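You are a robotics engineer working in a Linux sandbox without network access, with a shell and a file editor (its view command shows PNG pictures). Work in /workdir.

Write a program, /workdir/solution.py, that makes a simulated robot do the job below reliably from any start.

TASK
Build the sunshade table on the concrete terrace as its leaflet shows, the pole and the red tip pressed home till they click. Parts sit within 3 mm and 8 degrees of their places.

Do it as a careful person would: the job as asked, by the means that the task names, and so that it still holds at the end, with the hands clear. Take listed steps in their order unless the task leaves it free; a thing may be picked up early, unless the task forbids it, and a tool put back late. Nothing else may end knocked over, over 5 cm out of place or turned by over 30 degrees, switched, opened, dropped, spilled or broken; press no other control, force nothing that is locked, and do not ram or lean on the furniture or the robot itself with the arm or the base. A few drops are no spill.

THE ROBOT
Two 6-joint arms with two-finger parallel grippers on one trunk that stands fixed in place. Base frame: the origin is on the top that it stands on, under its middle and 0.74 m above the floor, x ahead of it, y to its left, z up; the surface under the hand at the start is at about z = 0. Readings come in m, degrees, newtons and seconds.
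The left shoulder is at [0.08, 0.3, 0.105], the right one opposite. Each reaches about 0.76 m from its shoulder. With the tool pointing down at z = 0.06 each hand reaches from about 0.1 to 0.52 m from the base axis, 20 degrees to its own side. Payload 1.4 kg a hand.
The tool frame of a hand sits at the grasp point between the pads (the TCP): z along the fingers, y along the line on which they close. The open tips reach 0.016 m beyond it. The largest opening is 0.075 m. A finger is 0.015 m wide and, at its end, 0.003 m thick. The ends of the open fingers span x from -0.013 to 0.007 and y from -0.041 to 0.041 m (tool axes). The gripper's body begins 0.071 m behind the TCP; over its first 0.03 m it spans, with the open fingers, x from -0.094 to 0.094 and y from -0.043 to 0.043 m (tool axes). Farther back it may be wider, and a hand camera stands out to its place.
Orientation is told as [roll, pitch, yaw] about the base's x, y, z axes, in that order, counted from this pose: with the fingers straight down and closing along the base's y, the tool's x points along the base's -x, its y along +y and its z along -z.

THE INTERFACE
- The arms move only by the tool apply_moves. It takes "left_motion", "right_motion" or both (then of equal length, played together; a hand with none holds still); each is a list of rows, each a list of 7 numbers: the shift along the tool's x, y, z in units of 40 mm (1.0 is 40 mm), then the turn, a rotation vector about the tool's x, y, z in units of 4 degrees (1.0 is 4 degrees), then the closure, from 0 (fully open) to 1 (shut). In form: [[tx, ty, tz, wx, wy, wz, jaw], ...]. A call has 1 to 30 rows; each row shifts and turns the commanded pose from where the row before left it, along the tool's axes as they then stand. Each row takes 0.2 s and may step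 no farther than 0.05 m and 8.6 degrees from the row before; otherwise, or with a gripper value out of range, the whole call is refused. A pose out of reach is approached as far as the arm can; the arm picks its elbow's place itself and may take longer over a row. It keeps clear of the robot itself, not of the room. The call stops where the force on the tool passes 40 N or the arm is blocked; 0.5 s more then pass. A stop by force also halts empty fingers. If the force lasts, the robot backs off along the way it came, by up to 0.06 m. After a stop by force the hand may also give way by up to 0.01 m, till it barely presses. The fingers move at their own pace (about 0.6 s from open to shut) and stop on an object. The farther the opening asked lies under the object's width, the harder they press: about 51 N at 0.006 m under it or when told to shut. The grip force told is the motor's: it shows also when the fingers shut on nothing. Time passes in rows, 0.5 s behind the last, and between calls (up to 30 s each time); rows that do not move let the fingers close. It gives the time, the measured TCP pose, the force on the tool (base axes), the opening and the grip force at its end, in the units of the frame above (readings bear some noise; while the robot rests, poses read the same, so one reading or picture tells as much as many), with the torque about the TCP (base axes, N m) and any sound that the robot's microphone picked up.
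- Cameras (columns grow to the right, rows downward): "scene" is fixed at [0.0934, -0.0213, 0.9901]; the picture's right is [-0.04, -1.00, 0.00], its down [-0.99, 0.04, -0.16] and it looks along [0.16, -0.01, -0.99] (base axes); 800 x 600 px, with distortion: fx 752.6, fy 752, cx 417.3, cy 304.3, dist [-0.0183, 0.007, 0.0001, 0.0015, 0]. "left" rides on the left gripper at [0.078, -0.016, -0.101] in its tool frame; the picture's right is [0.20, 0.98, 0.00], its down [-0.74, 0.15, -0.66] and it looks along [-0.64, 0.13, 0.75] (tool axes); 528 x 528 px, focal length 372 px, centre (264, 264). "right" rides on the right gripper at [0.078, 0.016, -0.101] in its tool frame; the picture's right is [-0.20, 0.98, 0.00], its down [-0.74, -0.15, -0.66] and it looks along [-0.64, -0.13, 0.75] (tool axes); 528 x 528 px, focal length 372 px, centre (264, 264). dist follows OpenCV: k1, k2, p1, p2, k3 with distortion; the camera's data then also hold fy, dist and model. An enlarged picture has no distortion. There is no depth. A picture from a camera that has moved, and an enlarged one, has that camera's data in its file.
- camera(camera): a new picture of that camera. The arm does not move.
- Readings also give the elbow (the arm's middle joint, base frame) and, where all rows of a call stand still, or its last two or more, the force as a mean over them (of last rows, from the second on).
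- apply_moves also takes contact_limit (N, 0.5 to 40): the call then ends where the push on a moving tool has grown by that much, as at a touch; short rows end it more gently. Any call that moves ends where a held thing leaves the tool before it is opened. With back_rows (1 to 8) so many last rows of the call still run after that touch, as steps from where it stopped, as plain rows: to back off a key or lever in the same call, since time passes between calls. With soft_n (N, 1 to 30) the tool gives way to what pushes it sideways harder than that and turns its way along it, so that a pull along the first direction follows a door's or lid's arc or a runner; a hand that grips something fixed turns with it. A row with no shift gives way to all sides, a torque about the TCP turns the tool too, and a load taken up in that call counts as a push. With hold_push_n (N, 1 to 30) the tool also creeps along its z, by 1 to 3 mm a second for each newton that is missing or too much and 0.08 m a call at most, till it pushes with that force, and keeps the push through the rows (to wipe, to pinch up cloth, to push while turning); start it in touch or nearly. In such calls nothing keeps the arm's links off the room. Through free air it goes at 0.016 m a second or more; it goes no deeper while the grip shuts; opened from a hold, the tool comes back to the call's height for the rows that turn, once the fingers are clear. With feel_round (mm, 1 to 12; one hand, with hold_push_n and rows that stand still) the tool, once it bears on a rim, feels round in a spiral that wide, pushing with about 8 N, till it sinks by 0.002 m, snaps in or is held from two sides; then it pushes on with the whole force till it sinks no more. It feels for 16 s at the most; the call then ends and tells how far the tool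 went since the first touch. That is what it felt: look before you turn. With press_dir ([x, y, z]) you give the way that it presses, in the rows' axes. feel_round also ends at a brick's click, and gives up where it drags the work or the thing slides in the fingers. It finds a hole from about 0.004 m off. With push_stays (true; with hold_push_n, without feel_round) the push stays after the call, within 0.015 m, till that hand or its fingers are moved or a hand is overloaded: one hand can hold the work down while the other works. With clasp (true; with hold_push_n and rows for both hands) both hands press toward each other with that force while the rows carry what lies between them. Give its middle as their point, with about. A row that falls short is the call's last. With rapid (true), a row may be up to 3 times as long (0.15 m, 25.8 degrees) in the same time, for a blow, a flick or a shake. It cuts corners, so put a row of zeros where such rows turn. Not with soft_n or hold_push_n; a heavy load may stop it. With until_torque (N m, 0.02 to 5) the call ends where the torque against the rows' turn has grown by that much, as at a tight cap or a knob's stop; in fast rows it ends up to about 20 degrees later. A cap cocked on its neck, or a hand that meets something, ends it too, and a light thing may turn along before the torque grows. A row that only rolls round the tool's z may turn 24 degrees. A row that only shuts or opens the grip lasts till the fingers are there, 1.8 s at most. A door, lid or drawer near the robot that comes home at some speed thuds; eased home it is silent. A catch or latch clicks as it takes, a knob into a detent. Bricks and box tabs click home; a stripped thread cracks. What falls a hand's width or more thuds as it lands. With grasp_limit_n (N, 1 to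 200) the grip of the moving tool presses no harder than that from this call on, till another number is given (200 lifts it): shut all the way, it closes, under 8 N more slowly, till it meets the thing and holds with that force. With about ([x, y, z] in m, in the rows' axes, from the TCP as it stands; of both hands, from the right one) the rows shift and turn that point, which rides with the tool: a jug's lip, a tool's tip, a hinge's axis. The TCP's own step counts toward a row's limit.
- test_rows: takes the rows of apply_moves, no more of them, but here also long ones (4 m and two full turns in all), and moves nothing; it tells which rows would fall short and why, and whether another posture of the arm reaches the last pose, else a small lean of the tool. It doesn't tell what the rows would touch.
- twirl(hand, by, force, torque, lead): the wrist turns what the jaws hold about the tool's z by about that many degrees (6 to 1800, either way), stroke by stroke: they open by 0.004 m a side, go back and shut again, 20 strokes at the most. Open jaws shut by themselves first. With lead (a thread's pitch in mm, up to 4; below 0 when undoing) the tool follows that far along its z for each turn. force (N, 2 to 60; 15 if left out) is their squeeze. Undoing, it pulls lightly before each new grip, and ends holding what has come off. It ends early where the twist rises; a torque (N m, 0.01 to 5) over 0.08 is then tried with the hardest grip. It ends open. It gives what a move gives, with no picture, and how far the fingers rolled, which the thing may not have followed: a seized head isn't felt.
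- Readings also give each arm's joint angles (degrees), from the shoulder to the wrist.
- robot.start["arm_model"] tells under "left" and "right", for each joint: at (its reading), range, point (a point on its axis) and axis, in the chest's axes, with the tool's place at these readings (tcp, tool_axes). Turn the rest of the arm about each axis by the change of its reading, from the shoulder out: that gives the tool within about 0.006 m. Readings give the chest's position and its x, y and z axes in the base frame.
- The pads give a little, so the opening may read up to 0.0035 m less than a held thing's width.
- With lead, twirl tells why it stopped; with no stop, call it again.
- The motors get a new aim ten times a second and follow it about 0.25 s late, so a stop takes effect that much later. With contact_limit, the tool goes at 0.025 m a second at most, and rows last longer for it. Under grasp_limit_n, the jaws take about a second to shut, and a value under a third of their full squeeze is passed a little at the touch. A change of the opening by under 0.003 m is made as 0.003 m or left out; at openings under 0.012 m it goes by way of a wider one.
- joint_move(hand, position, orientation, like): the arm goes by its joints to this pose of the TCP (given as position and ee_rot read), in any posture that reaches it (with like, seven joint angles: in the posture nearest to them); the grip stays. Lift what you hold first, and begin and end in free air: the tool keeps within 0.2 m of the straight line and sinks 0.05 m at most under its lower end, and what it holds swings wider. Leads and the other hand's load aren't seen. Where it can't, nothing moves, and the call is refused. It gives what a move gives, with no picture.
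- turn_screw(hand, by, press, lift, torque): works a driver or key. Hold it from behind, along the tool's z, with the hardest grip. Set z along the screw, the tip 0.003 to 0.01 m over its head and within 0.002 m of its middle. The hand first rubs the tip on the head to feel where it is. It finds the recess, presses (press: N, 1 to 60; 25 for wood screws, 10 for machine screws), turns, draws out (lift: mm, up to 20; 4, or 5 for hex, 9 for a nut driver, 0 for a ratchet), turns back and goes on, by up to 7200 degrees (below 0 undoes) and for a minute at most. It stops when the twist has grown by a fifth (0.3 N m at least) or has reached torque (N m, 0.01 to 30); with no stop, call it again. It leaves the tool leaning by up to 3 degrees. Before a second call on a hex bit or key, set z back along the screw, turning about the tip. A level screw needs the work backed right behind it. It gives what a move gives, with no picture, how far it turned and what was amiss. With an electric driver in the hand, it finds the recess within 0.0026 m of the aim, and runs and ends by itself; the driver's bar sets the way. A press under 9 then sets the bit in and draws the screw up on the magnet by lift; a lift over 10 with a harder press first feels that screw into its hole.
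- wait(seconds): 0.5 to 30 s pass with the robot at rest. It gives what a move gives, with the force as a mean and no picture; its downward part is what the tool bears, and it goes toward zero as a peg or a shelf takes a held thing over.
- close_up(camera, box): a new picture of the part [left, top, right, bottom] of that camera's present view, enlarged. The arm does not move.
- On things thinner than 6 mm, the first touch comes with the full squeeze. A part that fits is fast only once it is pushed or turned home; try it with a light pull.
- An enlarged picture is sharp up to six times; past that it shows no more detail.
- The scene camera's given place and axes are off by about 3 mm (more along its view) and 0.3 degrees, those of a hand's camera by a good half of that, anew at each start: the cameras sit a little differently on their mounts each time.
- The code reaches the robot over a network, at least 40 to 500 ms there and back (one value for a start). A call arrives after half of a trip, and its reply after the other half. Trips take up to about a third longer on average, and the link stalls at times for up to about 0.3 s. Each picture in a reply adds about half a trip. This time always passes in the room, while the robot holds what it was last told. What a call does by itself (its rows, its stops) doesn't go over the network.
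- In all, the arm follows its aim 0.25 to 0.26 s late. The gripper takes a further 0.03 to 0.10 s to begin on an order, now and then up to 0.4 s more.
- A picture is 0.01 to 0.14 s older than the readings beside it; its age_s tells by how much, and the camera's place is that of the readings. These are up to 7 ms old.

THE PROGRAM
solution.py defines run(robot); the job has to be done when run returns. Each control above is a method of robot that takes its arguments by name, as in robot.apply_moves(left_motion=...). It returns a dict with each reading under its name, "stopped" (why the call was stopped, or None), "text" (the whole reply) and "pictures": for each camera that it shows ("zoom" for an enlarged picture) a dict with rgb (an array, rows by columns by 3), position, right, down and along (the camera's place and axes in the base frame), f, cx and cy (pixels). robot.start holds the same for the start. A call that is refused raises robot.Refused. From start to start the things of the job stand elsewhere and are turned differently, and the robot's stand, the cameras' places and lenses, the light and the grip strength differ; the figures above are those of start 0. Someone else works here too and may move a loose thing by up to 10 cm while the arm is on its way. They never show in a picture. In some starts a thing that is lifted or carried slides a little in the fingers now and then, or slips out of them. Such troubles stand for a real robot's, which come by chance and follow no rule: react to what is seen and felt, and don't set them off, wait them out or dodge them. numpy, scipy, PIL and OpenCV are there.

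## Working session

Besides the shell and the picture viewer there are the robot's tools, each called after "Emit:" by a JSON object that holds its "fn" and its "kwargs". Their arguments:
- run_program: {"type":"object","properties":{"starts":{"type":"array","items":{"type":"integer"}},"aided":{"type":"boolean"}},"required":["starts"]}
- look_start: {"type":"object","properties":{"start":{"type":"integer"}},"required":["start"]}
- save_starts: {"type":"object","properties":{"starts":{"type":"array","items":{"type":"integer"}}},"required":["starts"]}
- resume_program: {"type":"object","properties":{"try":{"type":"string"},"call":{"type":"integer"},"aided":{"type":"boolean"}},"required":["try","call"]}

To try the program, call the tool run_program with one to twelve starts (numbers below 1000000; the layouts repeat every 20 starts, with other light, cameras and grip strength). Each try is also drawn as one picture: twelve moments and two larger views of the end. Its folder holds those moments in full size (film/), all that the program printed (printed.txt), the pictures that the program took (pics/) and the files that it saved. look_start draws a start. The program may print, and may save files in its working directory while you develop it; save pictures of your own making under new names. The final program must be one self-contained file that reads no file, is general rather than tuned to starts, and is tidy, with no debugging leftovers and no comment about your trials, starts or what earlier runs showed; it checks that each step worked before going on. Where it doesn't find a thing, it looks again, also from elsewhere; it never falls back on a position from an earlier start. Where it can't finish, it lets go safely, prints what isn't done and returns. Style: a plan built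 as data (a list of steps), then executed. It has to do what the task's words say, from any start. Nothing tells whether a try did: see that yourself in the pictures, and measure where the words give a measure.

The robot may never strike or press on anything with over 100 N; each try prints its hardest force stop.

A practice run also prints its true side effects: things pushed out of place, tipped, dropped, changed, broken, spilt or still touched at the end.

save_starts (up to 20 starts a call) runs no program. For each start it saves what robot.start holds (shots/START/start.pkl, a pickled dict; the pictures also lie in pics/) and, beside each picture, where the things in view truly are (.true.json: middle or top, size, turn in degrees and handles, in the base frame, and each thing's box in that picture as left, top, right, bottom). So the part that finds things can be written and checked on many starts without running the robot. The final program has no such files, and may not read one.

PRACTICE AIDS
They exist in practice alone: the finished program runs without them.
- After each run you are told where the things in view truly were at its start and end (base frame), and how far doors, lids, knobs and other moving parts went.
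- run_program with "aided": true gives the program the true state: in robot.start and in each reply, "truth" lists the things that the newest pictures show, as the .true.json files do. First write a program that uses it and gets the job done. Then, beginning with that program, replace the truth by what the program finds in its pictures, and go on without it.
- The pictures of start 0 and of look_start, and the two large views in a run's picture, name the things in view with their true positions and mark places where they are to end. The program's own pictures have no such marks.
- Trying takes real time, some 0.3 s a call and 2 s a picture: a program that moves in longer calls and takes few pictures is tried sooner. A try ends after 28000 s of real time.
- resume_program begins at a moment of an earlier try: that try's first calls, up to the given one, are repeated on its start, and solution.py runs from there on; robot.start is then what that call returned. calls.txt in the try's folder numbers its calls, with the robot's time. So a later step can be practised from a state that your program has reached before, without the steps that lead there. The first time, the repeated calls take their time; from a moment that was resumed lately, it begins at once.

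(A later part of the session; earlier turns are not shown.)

View /workdir/view/m0.png

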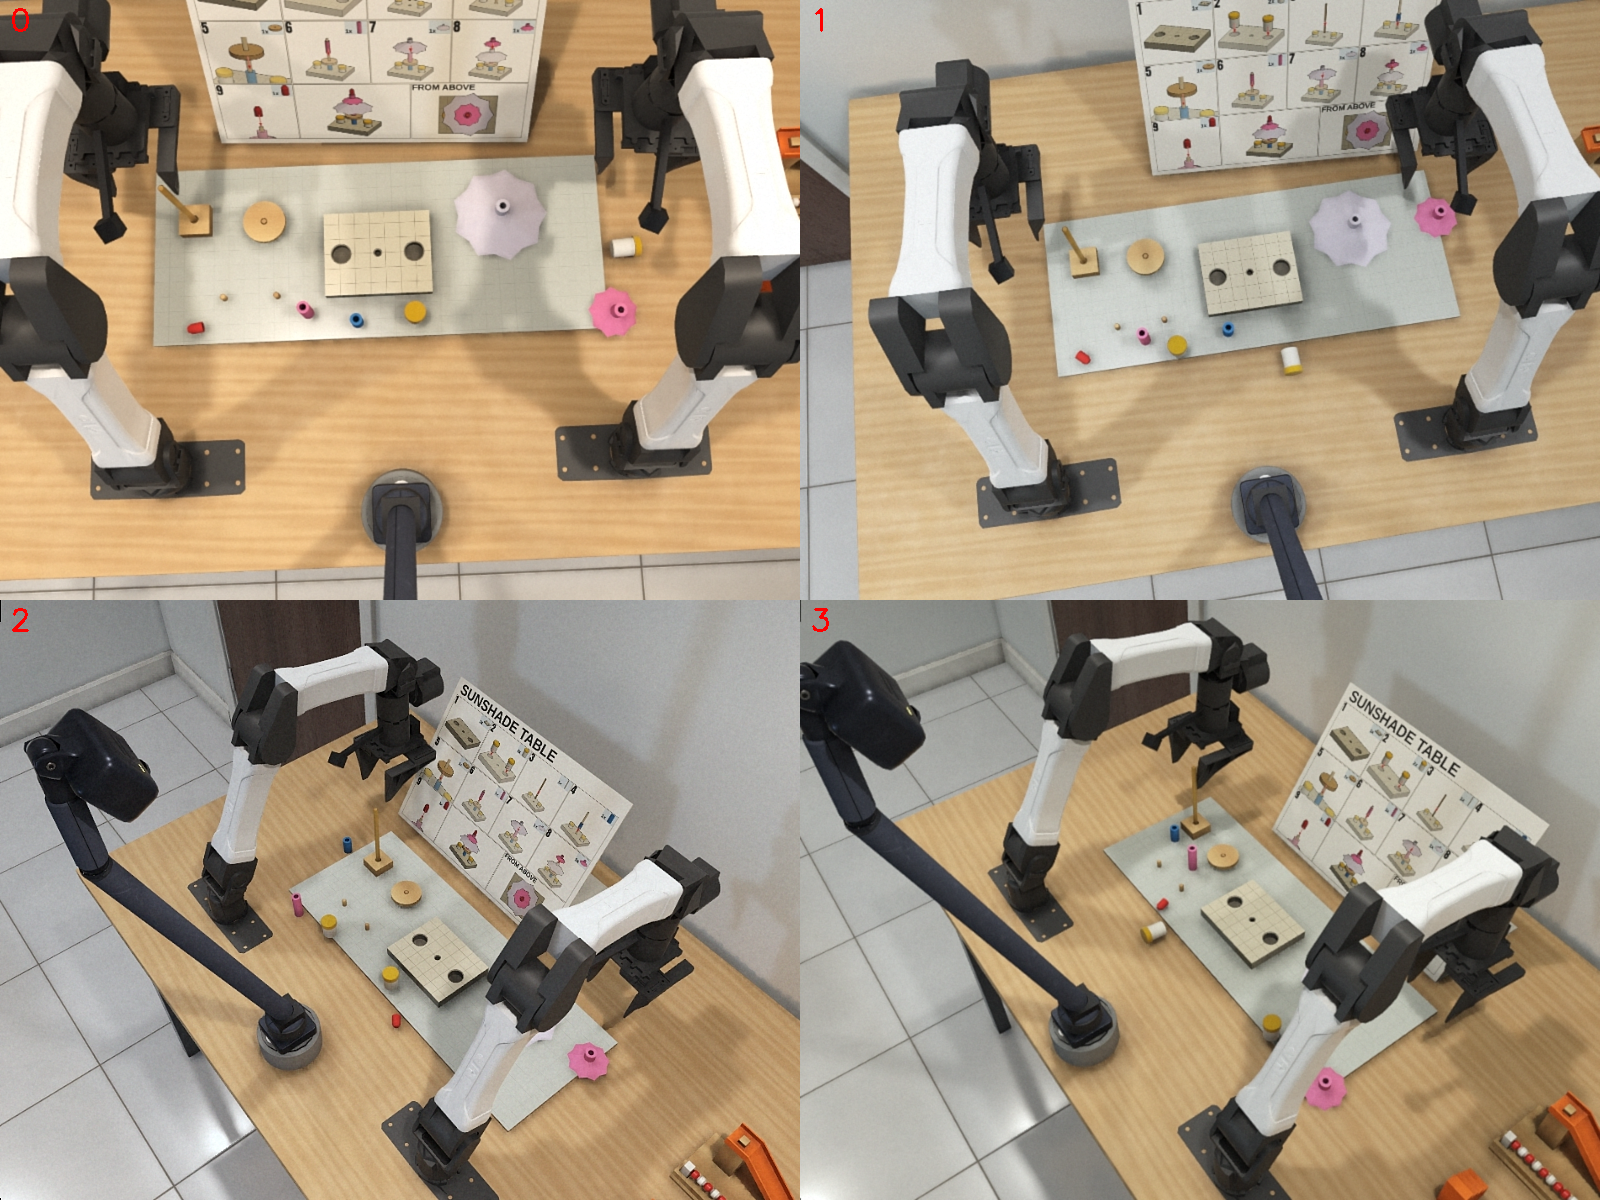

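View /workdir/view/m1.png

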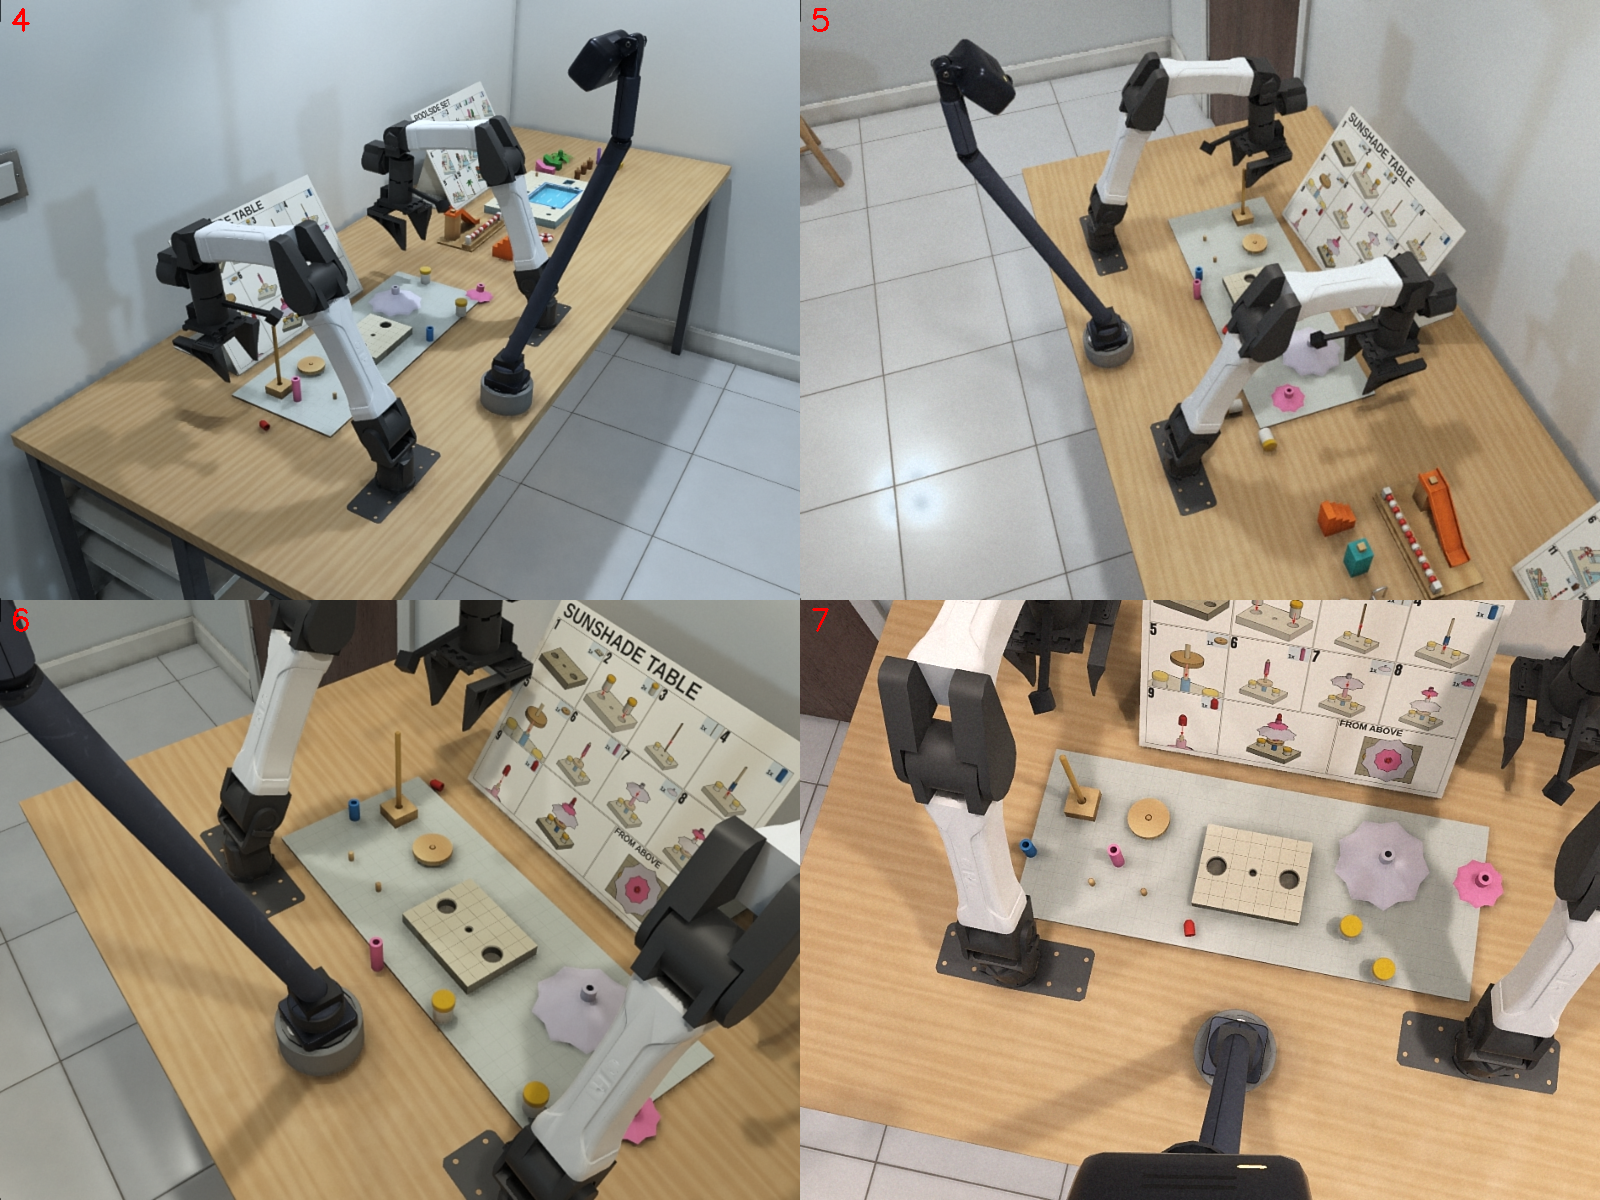

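View /workdir/view/m2.png

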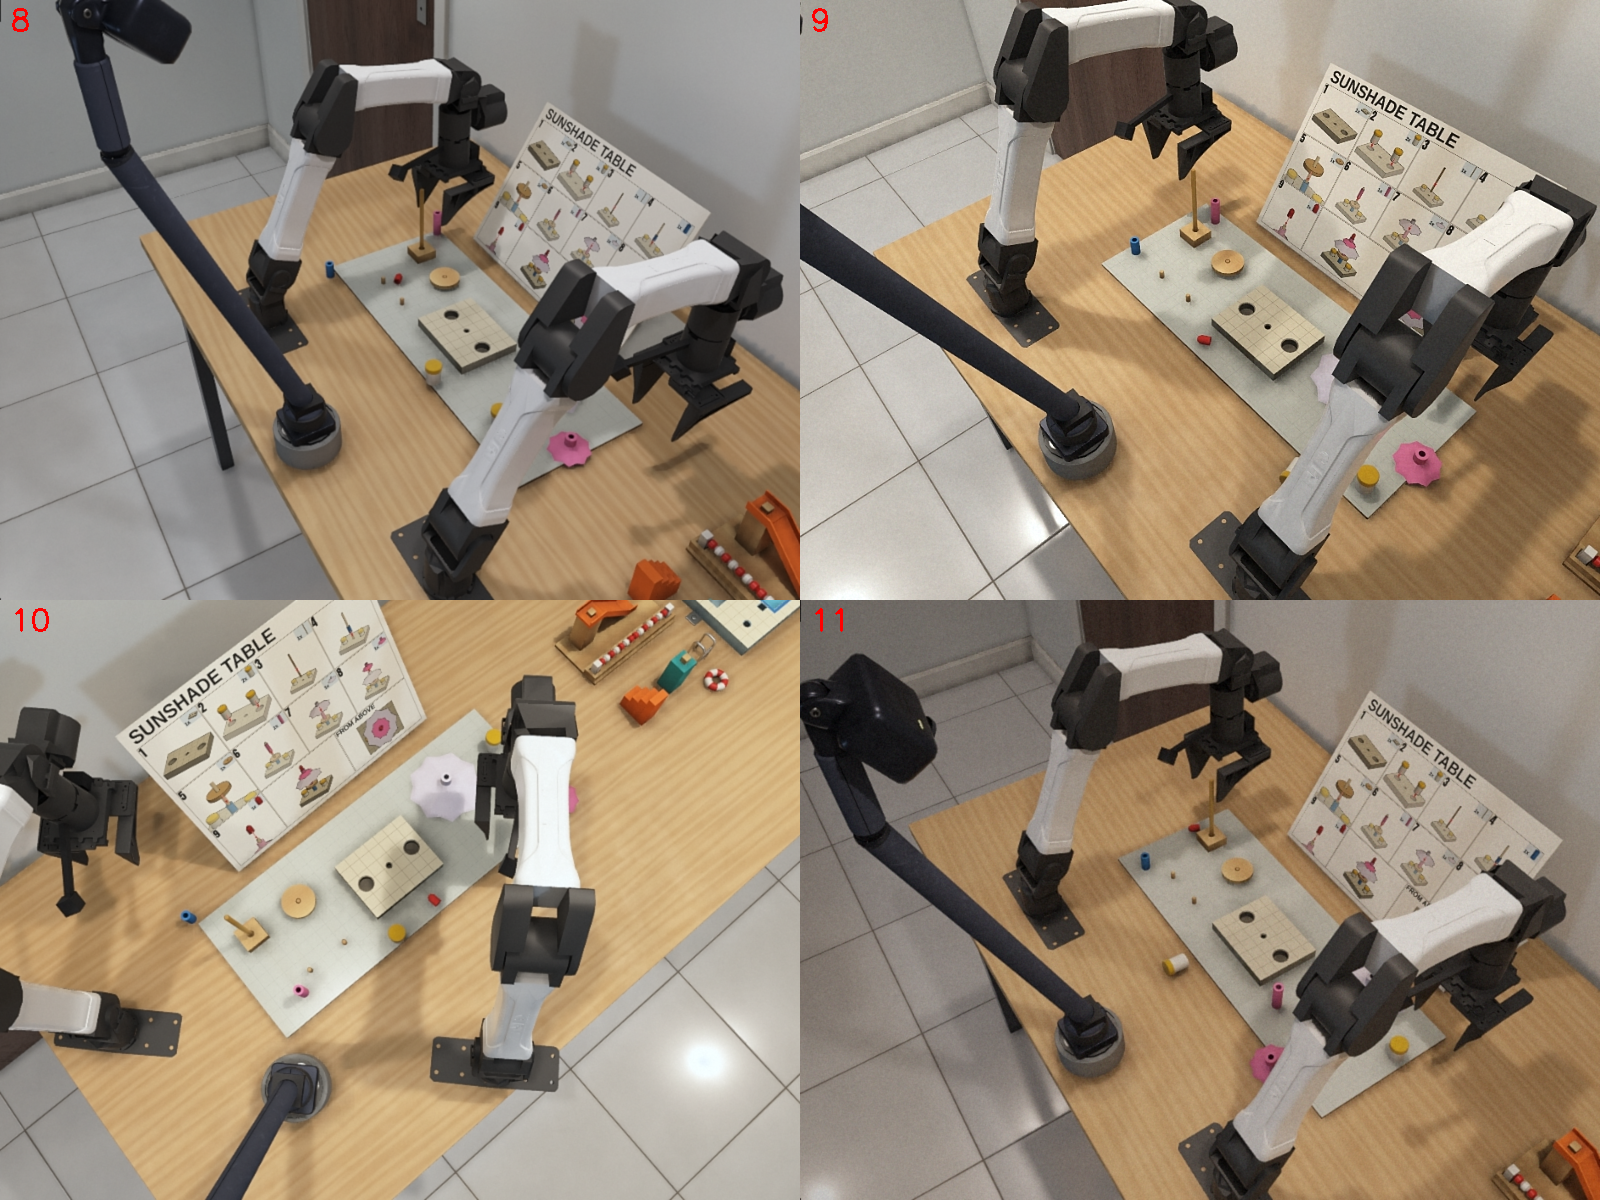

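View /workdir/view/m3.png

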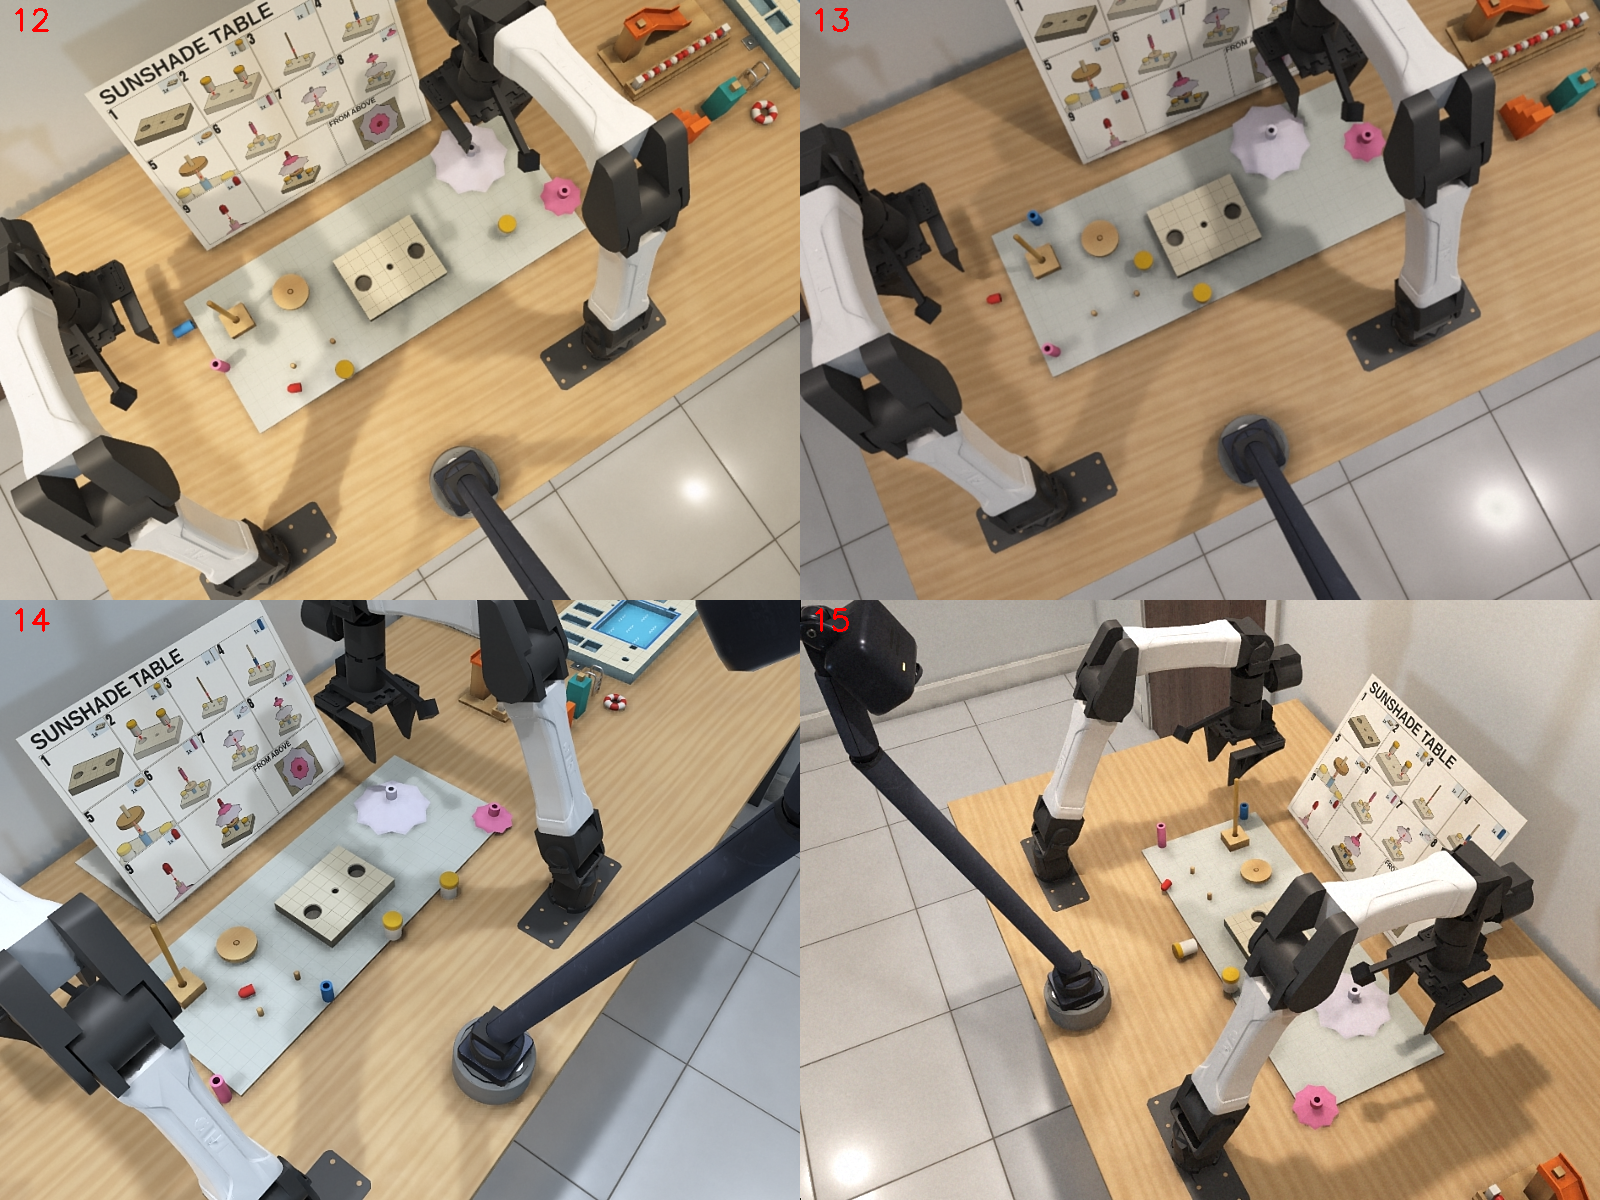

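View /workdir/view/m4.png

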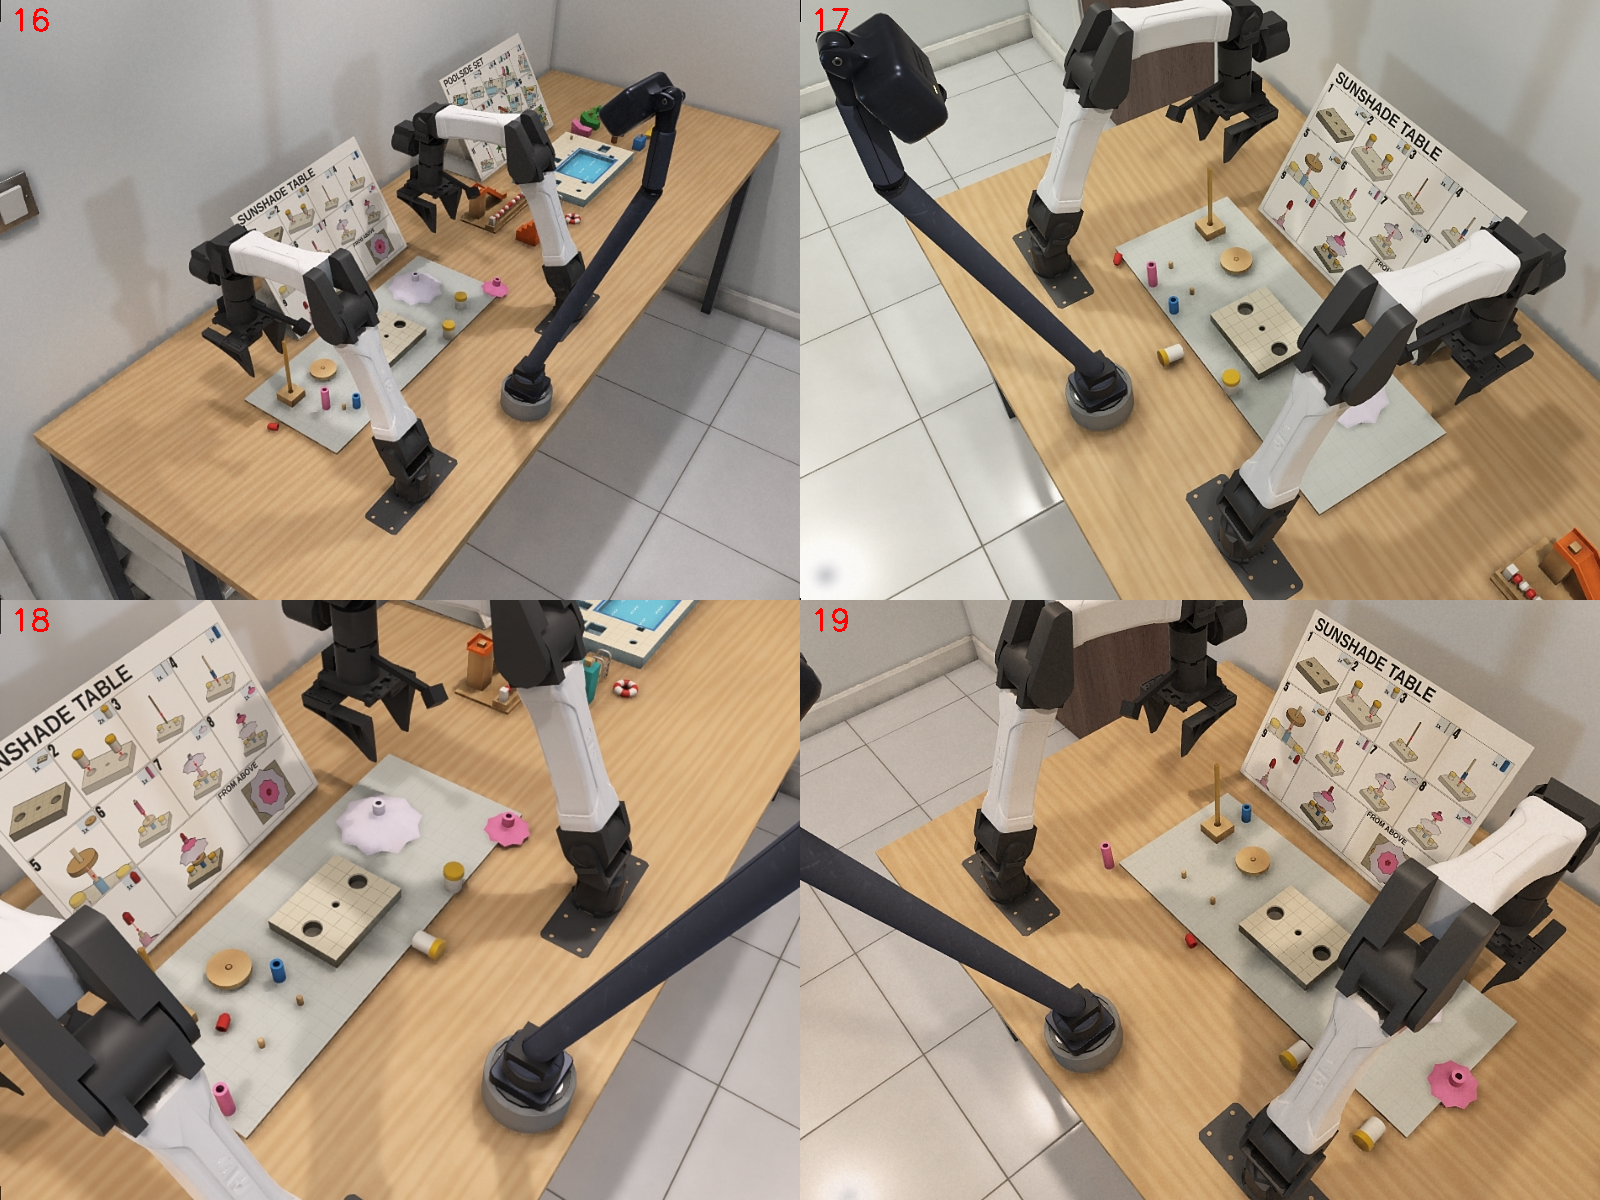

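```bash
cd /workdir; cat > solution.py <<'E'
import numpy as np, cv2, pickle
def run(robot):
    print([a for a in dir(robot) if not a.startswith('_')])
    print(robot.start.keys())
    print(robot.start.get('truth'))
    boxes=[[85,0,435,255],[100,80,230,180],[165,40,295,140],[240,10,370,110],[290,0,420,100],[150,140,280,240],[220,80,350,180],[260,60,390,160],[190,160,320,260],[250,120,380,220],[320,80,450,180],
      [160,270,293,370],[250,250,383,350],[270,330,403,430],[320,210,467,320],[410,110,543,210],[480,160,613,260]]
    for b in boxes:
        r=robot.close_up(camera='scene',box=b)
        p=r['pictures']['zoom']
        print(b,p['rgb'].shape,{k:v for k,v in p.items() if k!='rgb'})
    print(r['text'])
    print(r.keys())
E
```

```text
(no output)
```

Emit:
{"fn": "run_program", "kwargs": {"starts": [12], "aided": true}}

```text
start 12: the program ran to its end; ended at 8 s after 17 calls; force stops 0; side effects: none; picture: runs/003_start12/film.png
truly, at the start (base frame, m): toy stool middle [0.287, -0.267, 0.025], turned -113.0 degrees; toy stool middle [0.23, 0.061, 0.025], turned 121.0 degrees; short paper sleeve middle [0.421, 0.24, 0.007], turned 179.0 degrees; round table top middle [0.38, 0.07, 0.015], turned -90.0 degrees; long paper sleeve middle [0.335, 0.215, 0.031], turned -47.0 degrees; large canopy middle [0.417, -0.287, 0.027], turned 171.0 degrees; small canopy middle [0.286, -0.375, 0.02], turned -23.0 degrees; bamboo pole middle [0.385, 0.162, 0.084], turned 90.0 degrees; sunshade tip middle [0.25, 0.141, 0.013], turned 146.0 degrees; concrete terrace middle [0.33, -0.08, 0.015], turned -90.0 degrees; sunshade work board middle [0.34, -0.08, 0.012], turned -90.0 degrees; sunshade table leaflet middle [0.606, -0.062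, 0.133], turned -91.0 degrees; tower staircase middle [0.275, -0.6, 0.035], turned -90.0 degrees; water chute middle [0.438, -0.667, 0.048], turned -90.0 degrees; wooden parts holder middle [0.41, -0.675, 0.044], turned -90.0 degrees; beaded lane line middle [0.375, -0.675, 0.023], turned -90.0 degrees
truly, at the end (base frame, m): toy stool middle [0.287, -0.267, 0.025], turned -113.0 degrees; toy stool middle [0.23, 0.061, 0.025], turned 121.0 degrees; short paper sleeve middle [0.421, 0.24, 0.007], turned 179.0 degrees; round table top middle [0.38, 0.07, 0.015], turned -90.0 degrees; long paper sleeve middle [0.335, 0.215, 0.031], turned -47.0 degrees; large canopy middle [0.417, -0.287, 0.027], turned 171.0 degrees; small canopy middle [0.286, -0.375, 0.02], turned -23.0 degrees; bamboo pole middle [0.385, 0.162, 0.084], turned 90.0 degrees; sunshade tip middle [0.25, 0.141, 0.013], turned 146.0 degrees; concrete terrace middle [0.33, -0.08, 0.015], turned -90.0 degrees; sunshade work board middle [0.34, -0.08, 0.012], turned -90.0 degrees; sunshade table leaflet middle [0.606, -0.062, 0.133], turned -91.0 degrees; tower staircase middle [0.275, -0.6, 0.035], turned -90.0 degrees; water chute middle [0.438, -0.667, 0.048], turned -90.0 degrees; wooden parts holder middle [0.41, -0.675, 0.044], turned -90.0 degrees; beaded lane line middle [0.375, -0.675, 0.023], turned -90.0 degrees
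ght': array([-0.5406, -0.8413,  0.    ]), 'down': array([-0.825 ,  0.5301, -0.196 ]), 'along': array([ 0.1649, -0.1059, -0.9806]), 'f': 3927.6, 'cx': 1373.7, 'cy': 866.9, 'age_s': 0.045}
[250, 120, 380, 220] (602, 800, 3) {'position': array([0.0952, 0.0218, 1.0095]), 'right': array([-0.5406, -0.8413,  0.    ]), 'down': array([-0.825 ,  0.5301, -0.196 ]), 'along': array([ 0.1649, -0.1059, -0.9806]), 'f': 3927.6, 'cx': 1013.7, 'cy': 1106.5, 'age_s': 0.049}
[320, 80, 450, 180] (602, 800, 3) {'position': array([0.0952, 0.0218, 1.0095]), 'right': array([-0.5406, -0.8413,  0.    ]), 'down': array([-0.825 ,  0.5301, -0.196 ]), 'along': array([ 0.1649, -0.1059, -0.9806]), 'f': 3927.6, 'cx': 594.4, 'cy': 1346.0, 'age_s': 0.032}
[160, 270, 293, 370] (602, 800, 3) {'position': array([0.0952, 0.0218, 1.0095]), 'right': array([-0.5406, -0.8413,  0.    ]), 'down': array([-0.825 ,  0.5301, -0.196 ]), 'along': array([ 0.1649, -0.1059, -0.9806]), 'f': 3923.0, 'cx': 1543.5, 'cy': 206.5, 'age_s': 0.042}
[250, 250, 383, 350] (602, 800, 3) {'position': array([0.0952, 0.0218, 1.0095]), 'right': array([-0.5406, -0.8413,  0.    ]), 'down': array([-0.825 ,  0.5301, -0.196 ]), 'along': array([ 0.1649, -0.1059, -0.9806]), 'f': 3938.0, 'cx': 1005.4, 'cy': 326.5, 'age_s': 0.042}
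[270, 330, 403, 430] (602, 800, 3) {'position': array([0.0952, 0.0218, 1.0095]), 'right': array([-0.5406, -0.8413,  0.    ]), 'down': array([-0.825 ,  0.5301, -0.196 ]), 'along': array([ 0.1649, -0.1059, -0.9806]), 'f': 3937.6, 'cx': 885.5, 'cy': -154.1, 'age_s': 0.046}
[320, 210, 467, 320] (602, 800, 3) {'position': array([0.0952, 0.0218, 1.0095]), 'right': array([-0.5406, -0.8413,  0.    ]), 'down': array([-0.825 ,  0.5301, -0.196 ]), 'along': array([ 0.1649, -0.1059, -0.9806]), 'f': 3571.4, 'cx': 529.8, 'cy': 514.8, 'age_s': 0.053}
[410, 110, 543, 210] (602, 800, 3) {'position': array([0.0952, 0.0218, 1.0095]), 'right': array([-0.5406, -0.8413,  0.    ]), 'down': array([-0.825 ,  0.5301, -0.196 ]), 'along': array([ 0.1649, -0.1059, -0.9806]), 'f': 3937.6, 'cx': 45.0, 'cy': 1167.4, 'age_s': 0.043}
[480, 160, 613, 260] (602, 800, 3) {'position': array([0.0952, 0.0218, 1.0095]), 'right': array([-0.5406, -0.8413,  0.    ]), 'down': array([-0.825 ,  0.5301, -0.196 ]), 'along': array([ 0.1649, -0.1059, -0.9806]), 'f': 3937.6, 'cx': -375.1, 'cy': 867.1, 'age_s': 0.033}
5.99 times; it has an f, cx and cy of its own
dict_keys(['stopped', 'text', '5.99 times; it has an f, cx and cy of its own', 'truth', 'pictures'])
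```

```bash
cd /workdir; ls -R runs/003_start12; head -c 1500 runs/003_start12/printed.txt; cat runs/003_start12/calls.txt | head -5
```

```text
runs/003_start12:
calls.txt
film
film.png
pics
printed.txt
solution.py

runs/003_start12/film:
00_0s.png
01_0s.png
02_0s.png
03_5s.png
04_5s.png
05_5s.png
06_5s.png
07_5s.png
08_5s.png
09_8s.png
10_8s.png
11_8s.png

runs/003_start12/pics:
000_left.json
000_left.png
000_right.json
000_right.png
000_scene.json
000_scene.png
001_zoom.json
001_zoom.png
002_zoom.json
002_zoom.png
003_zoom.json
003_zoom.png
004_zoom.json
004_zoom.png
005_zoom.json
005_zoom.png
006_zoom.json
006_zoom.png
007_zoom.json
007_zoom.png
008_zoom.json
008_zoom.png
009_zoom.json
009_zoom.png
010_zoom.json
010_zoom.png
011_zoom.json
011_zoom.png
013_zoom.json
013_zoom.png
014_zoom.json
014_zoom.png
015_zoom.json
015_zoom.png
016_zoom.json
016_zoom.png
017_zoom.json
017_zoom.png
018_zoom.json
018_zoom.png
['Refused', 'start']
dict_keys(['stopped', 'text', 't', 'left_position', 'left_ee_rot', 'left_wrist_force', 'left_ft_torque', 'left_grip_width', 'left_grasp_force', 'left_joint angles', 'left_elbow', 'right_position', 'right_ee_rot', 'right_wrist_force', 'right_ft_torque', 'right_grip_width', 'right_grasp_force', 'right_joint angles', 'right_elbow', 'chest position', 'chest axes', 'truth', 'pictures', 'arm_model'])
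[{'name': 'toy stool', 'centre': [0.287, -0.267, 0.025], 'size': [0.028, 0.028, 0.037], 'yaw': -113.0, 'tilt': 0, 'foot_top_z': [0.006, 0.043]}, {'name': 'toy stool', 'centre': [0.23, 0.061, 0.025], 'size': [0.028, 0.028, 0.037], 'yaw': 121.0, 'tilt': 0, 'foot_top_z': [0.006, 0.043]}, {'name': 'short paper sleeve', 'centre': [0.421, 0.24, 0.007], 'size': [0.016, 0.016, 0.03], 'yaw': 179.0, 'tilt': 90, 'foot_top_z': [-0.003, 0.018]}, {'name': 'round table top', 'centre': [0.38, 0.07, 0.015], 'size': [0.056, 0.056, 0.008], 'yaw': -90.0, 'tilt': 0, 'foot_top_z': [0.011, 0.019]}, {'name': 'long paper sleeve', 'centre': [0.335, 0.215, 0.031], 'size': [0.016, 0.016, 0.05], 'yaw': -47.0, 'tilt': 0, 'foot_top_z': [0.006, 0.056]}, {'name': 'large canopy', 'centre': [0.417, -0.287, 0.027], 'size': [0.124, 0.126, 0.042], 'yaw': 171.0, 'tilt': 0, 'foot_top_z': [0.006, 0.048]}, {'name': 'small canopy', 'centre': [0.286, -0.375, 0.02], 'size': [0.066, 0.067, 0.028], 'yaw': -23.0, 'tilt': 0, 'foot_top_z': [0.006, 0.034]}, {'name': 'bamboo pole', 'centre': [0.385, 0.162, 0.084], '1 0.2 s close_up
2 0.8 s close_up
3 1.2 s close_up
4 1.8 s close_up
5 2.3 s close_up
```

View /workdir/runs/003_start12/film.png

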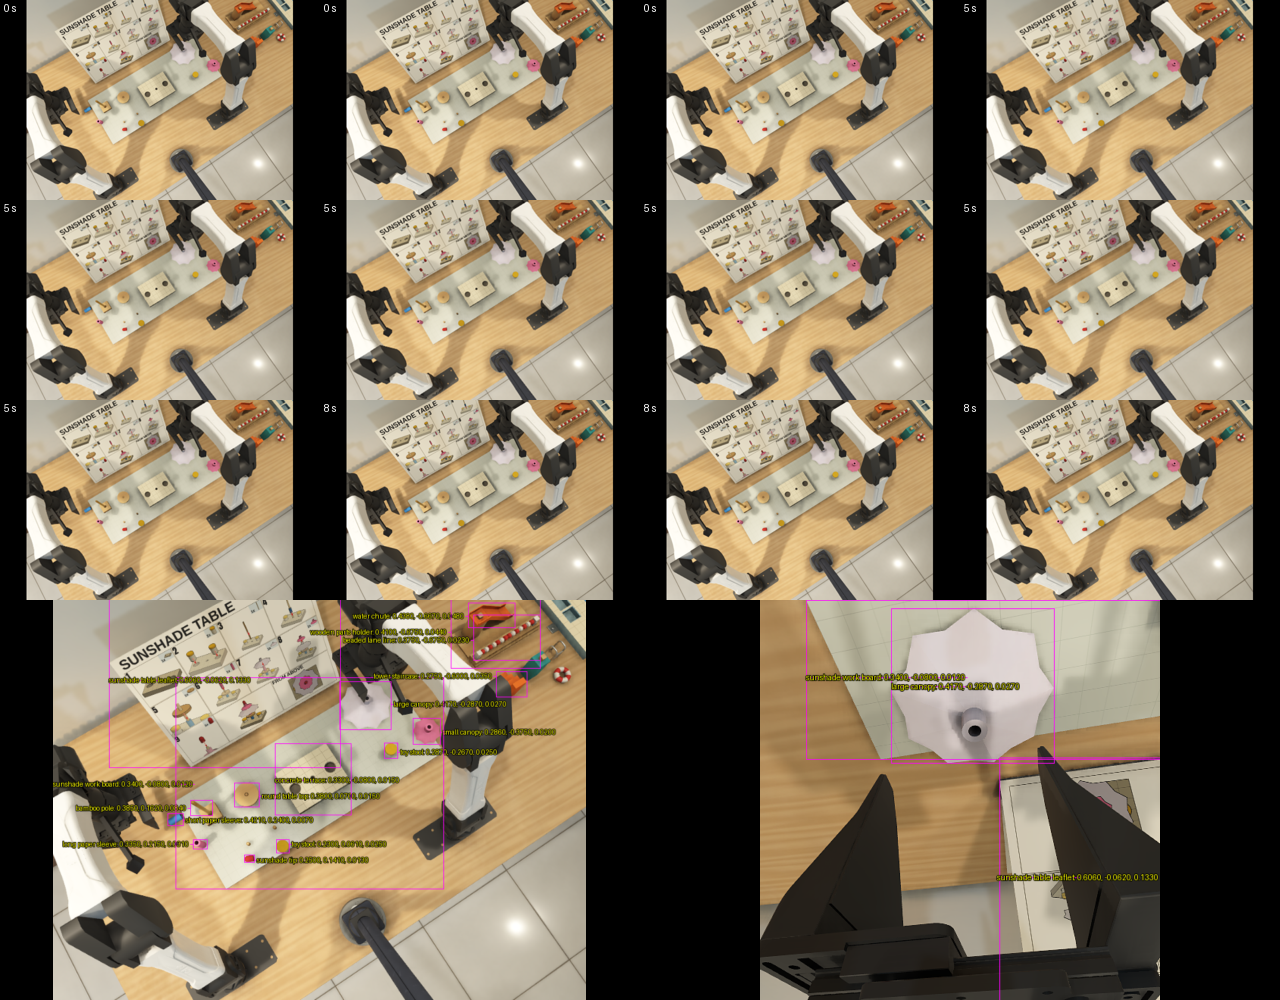

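```bash
cd /workdir; python3 -c "
import cv2, numpy as np
R='runs/003_start12/pics/'
def g(i): return cv2.resize(cv2.imread(R+f'{i:03d}_zoom.png'),(800,600))
def m(ids,n):
    ims=[g(i) for i in ids]
    cv2.imwrite(n,np.vstack([np.hstack(ims[:2]),np.hstack(ims[2:])]))
m([2,3,4,5],'view/a.png');m([6,7,8,9],'view/b.png');m([10,11,13,14],'view/c.png');m([15,16,17,18],'view/d.png')
"
```

```text
(no output)
```

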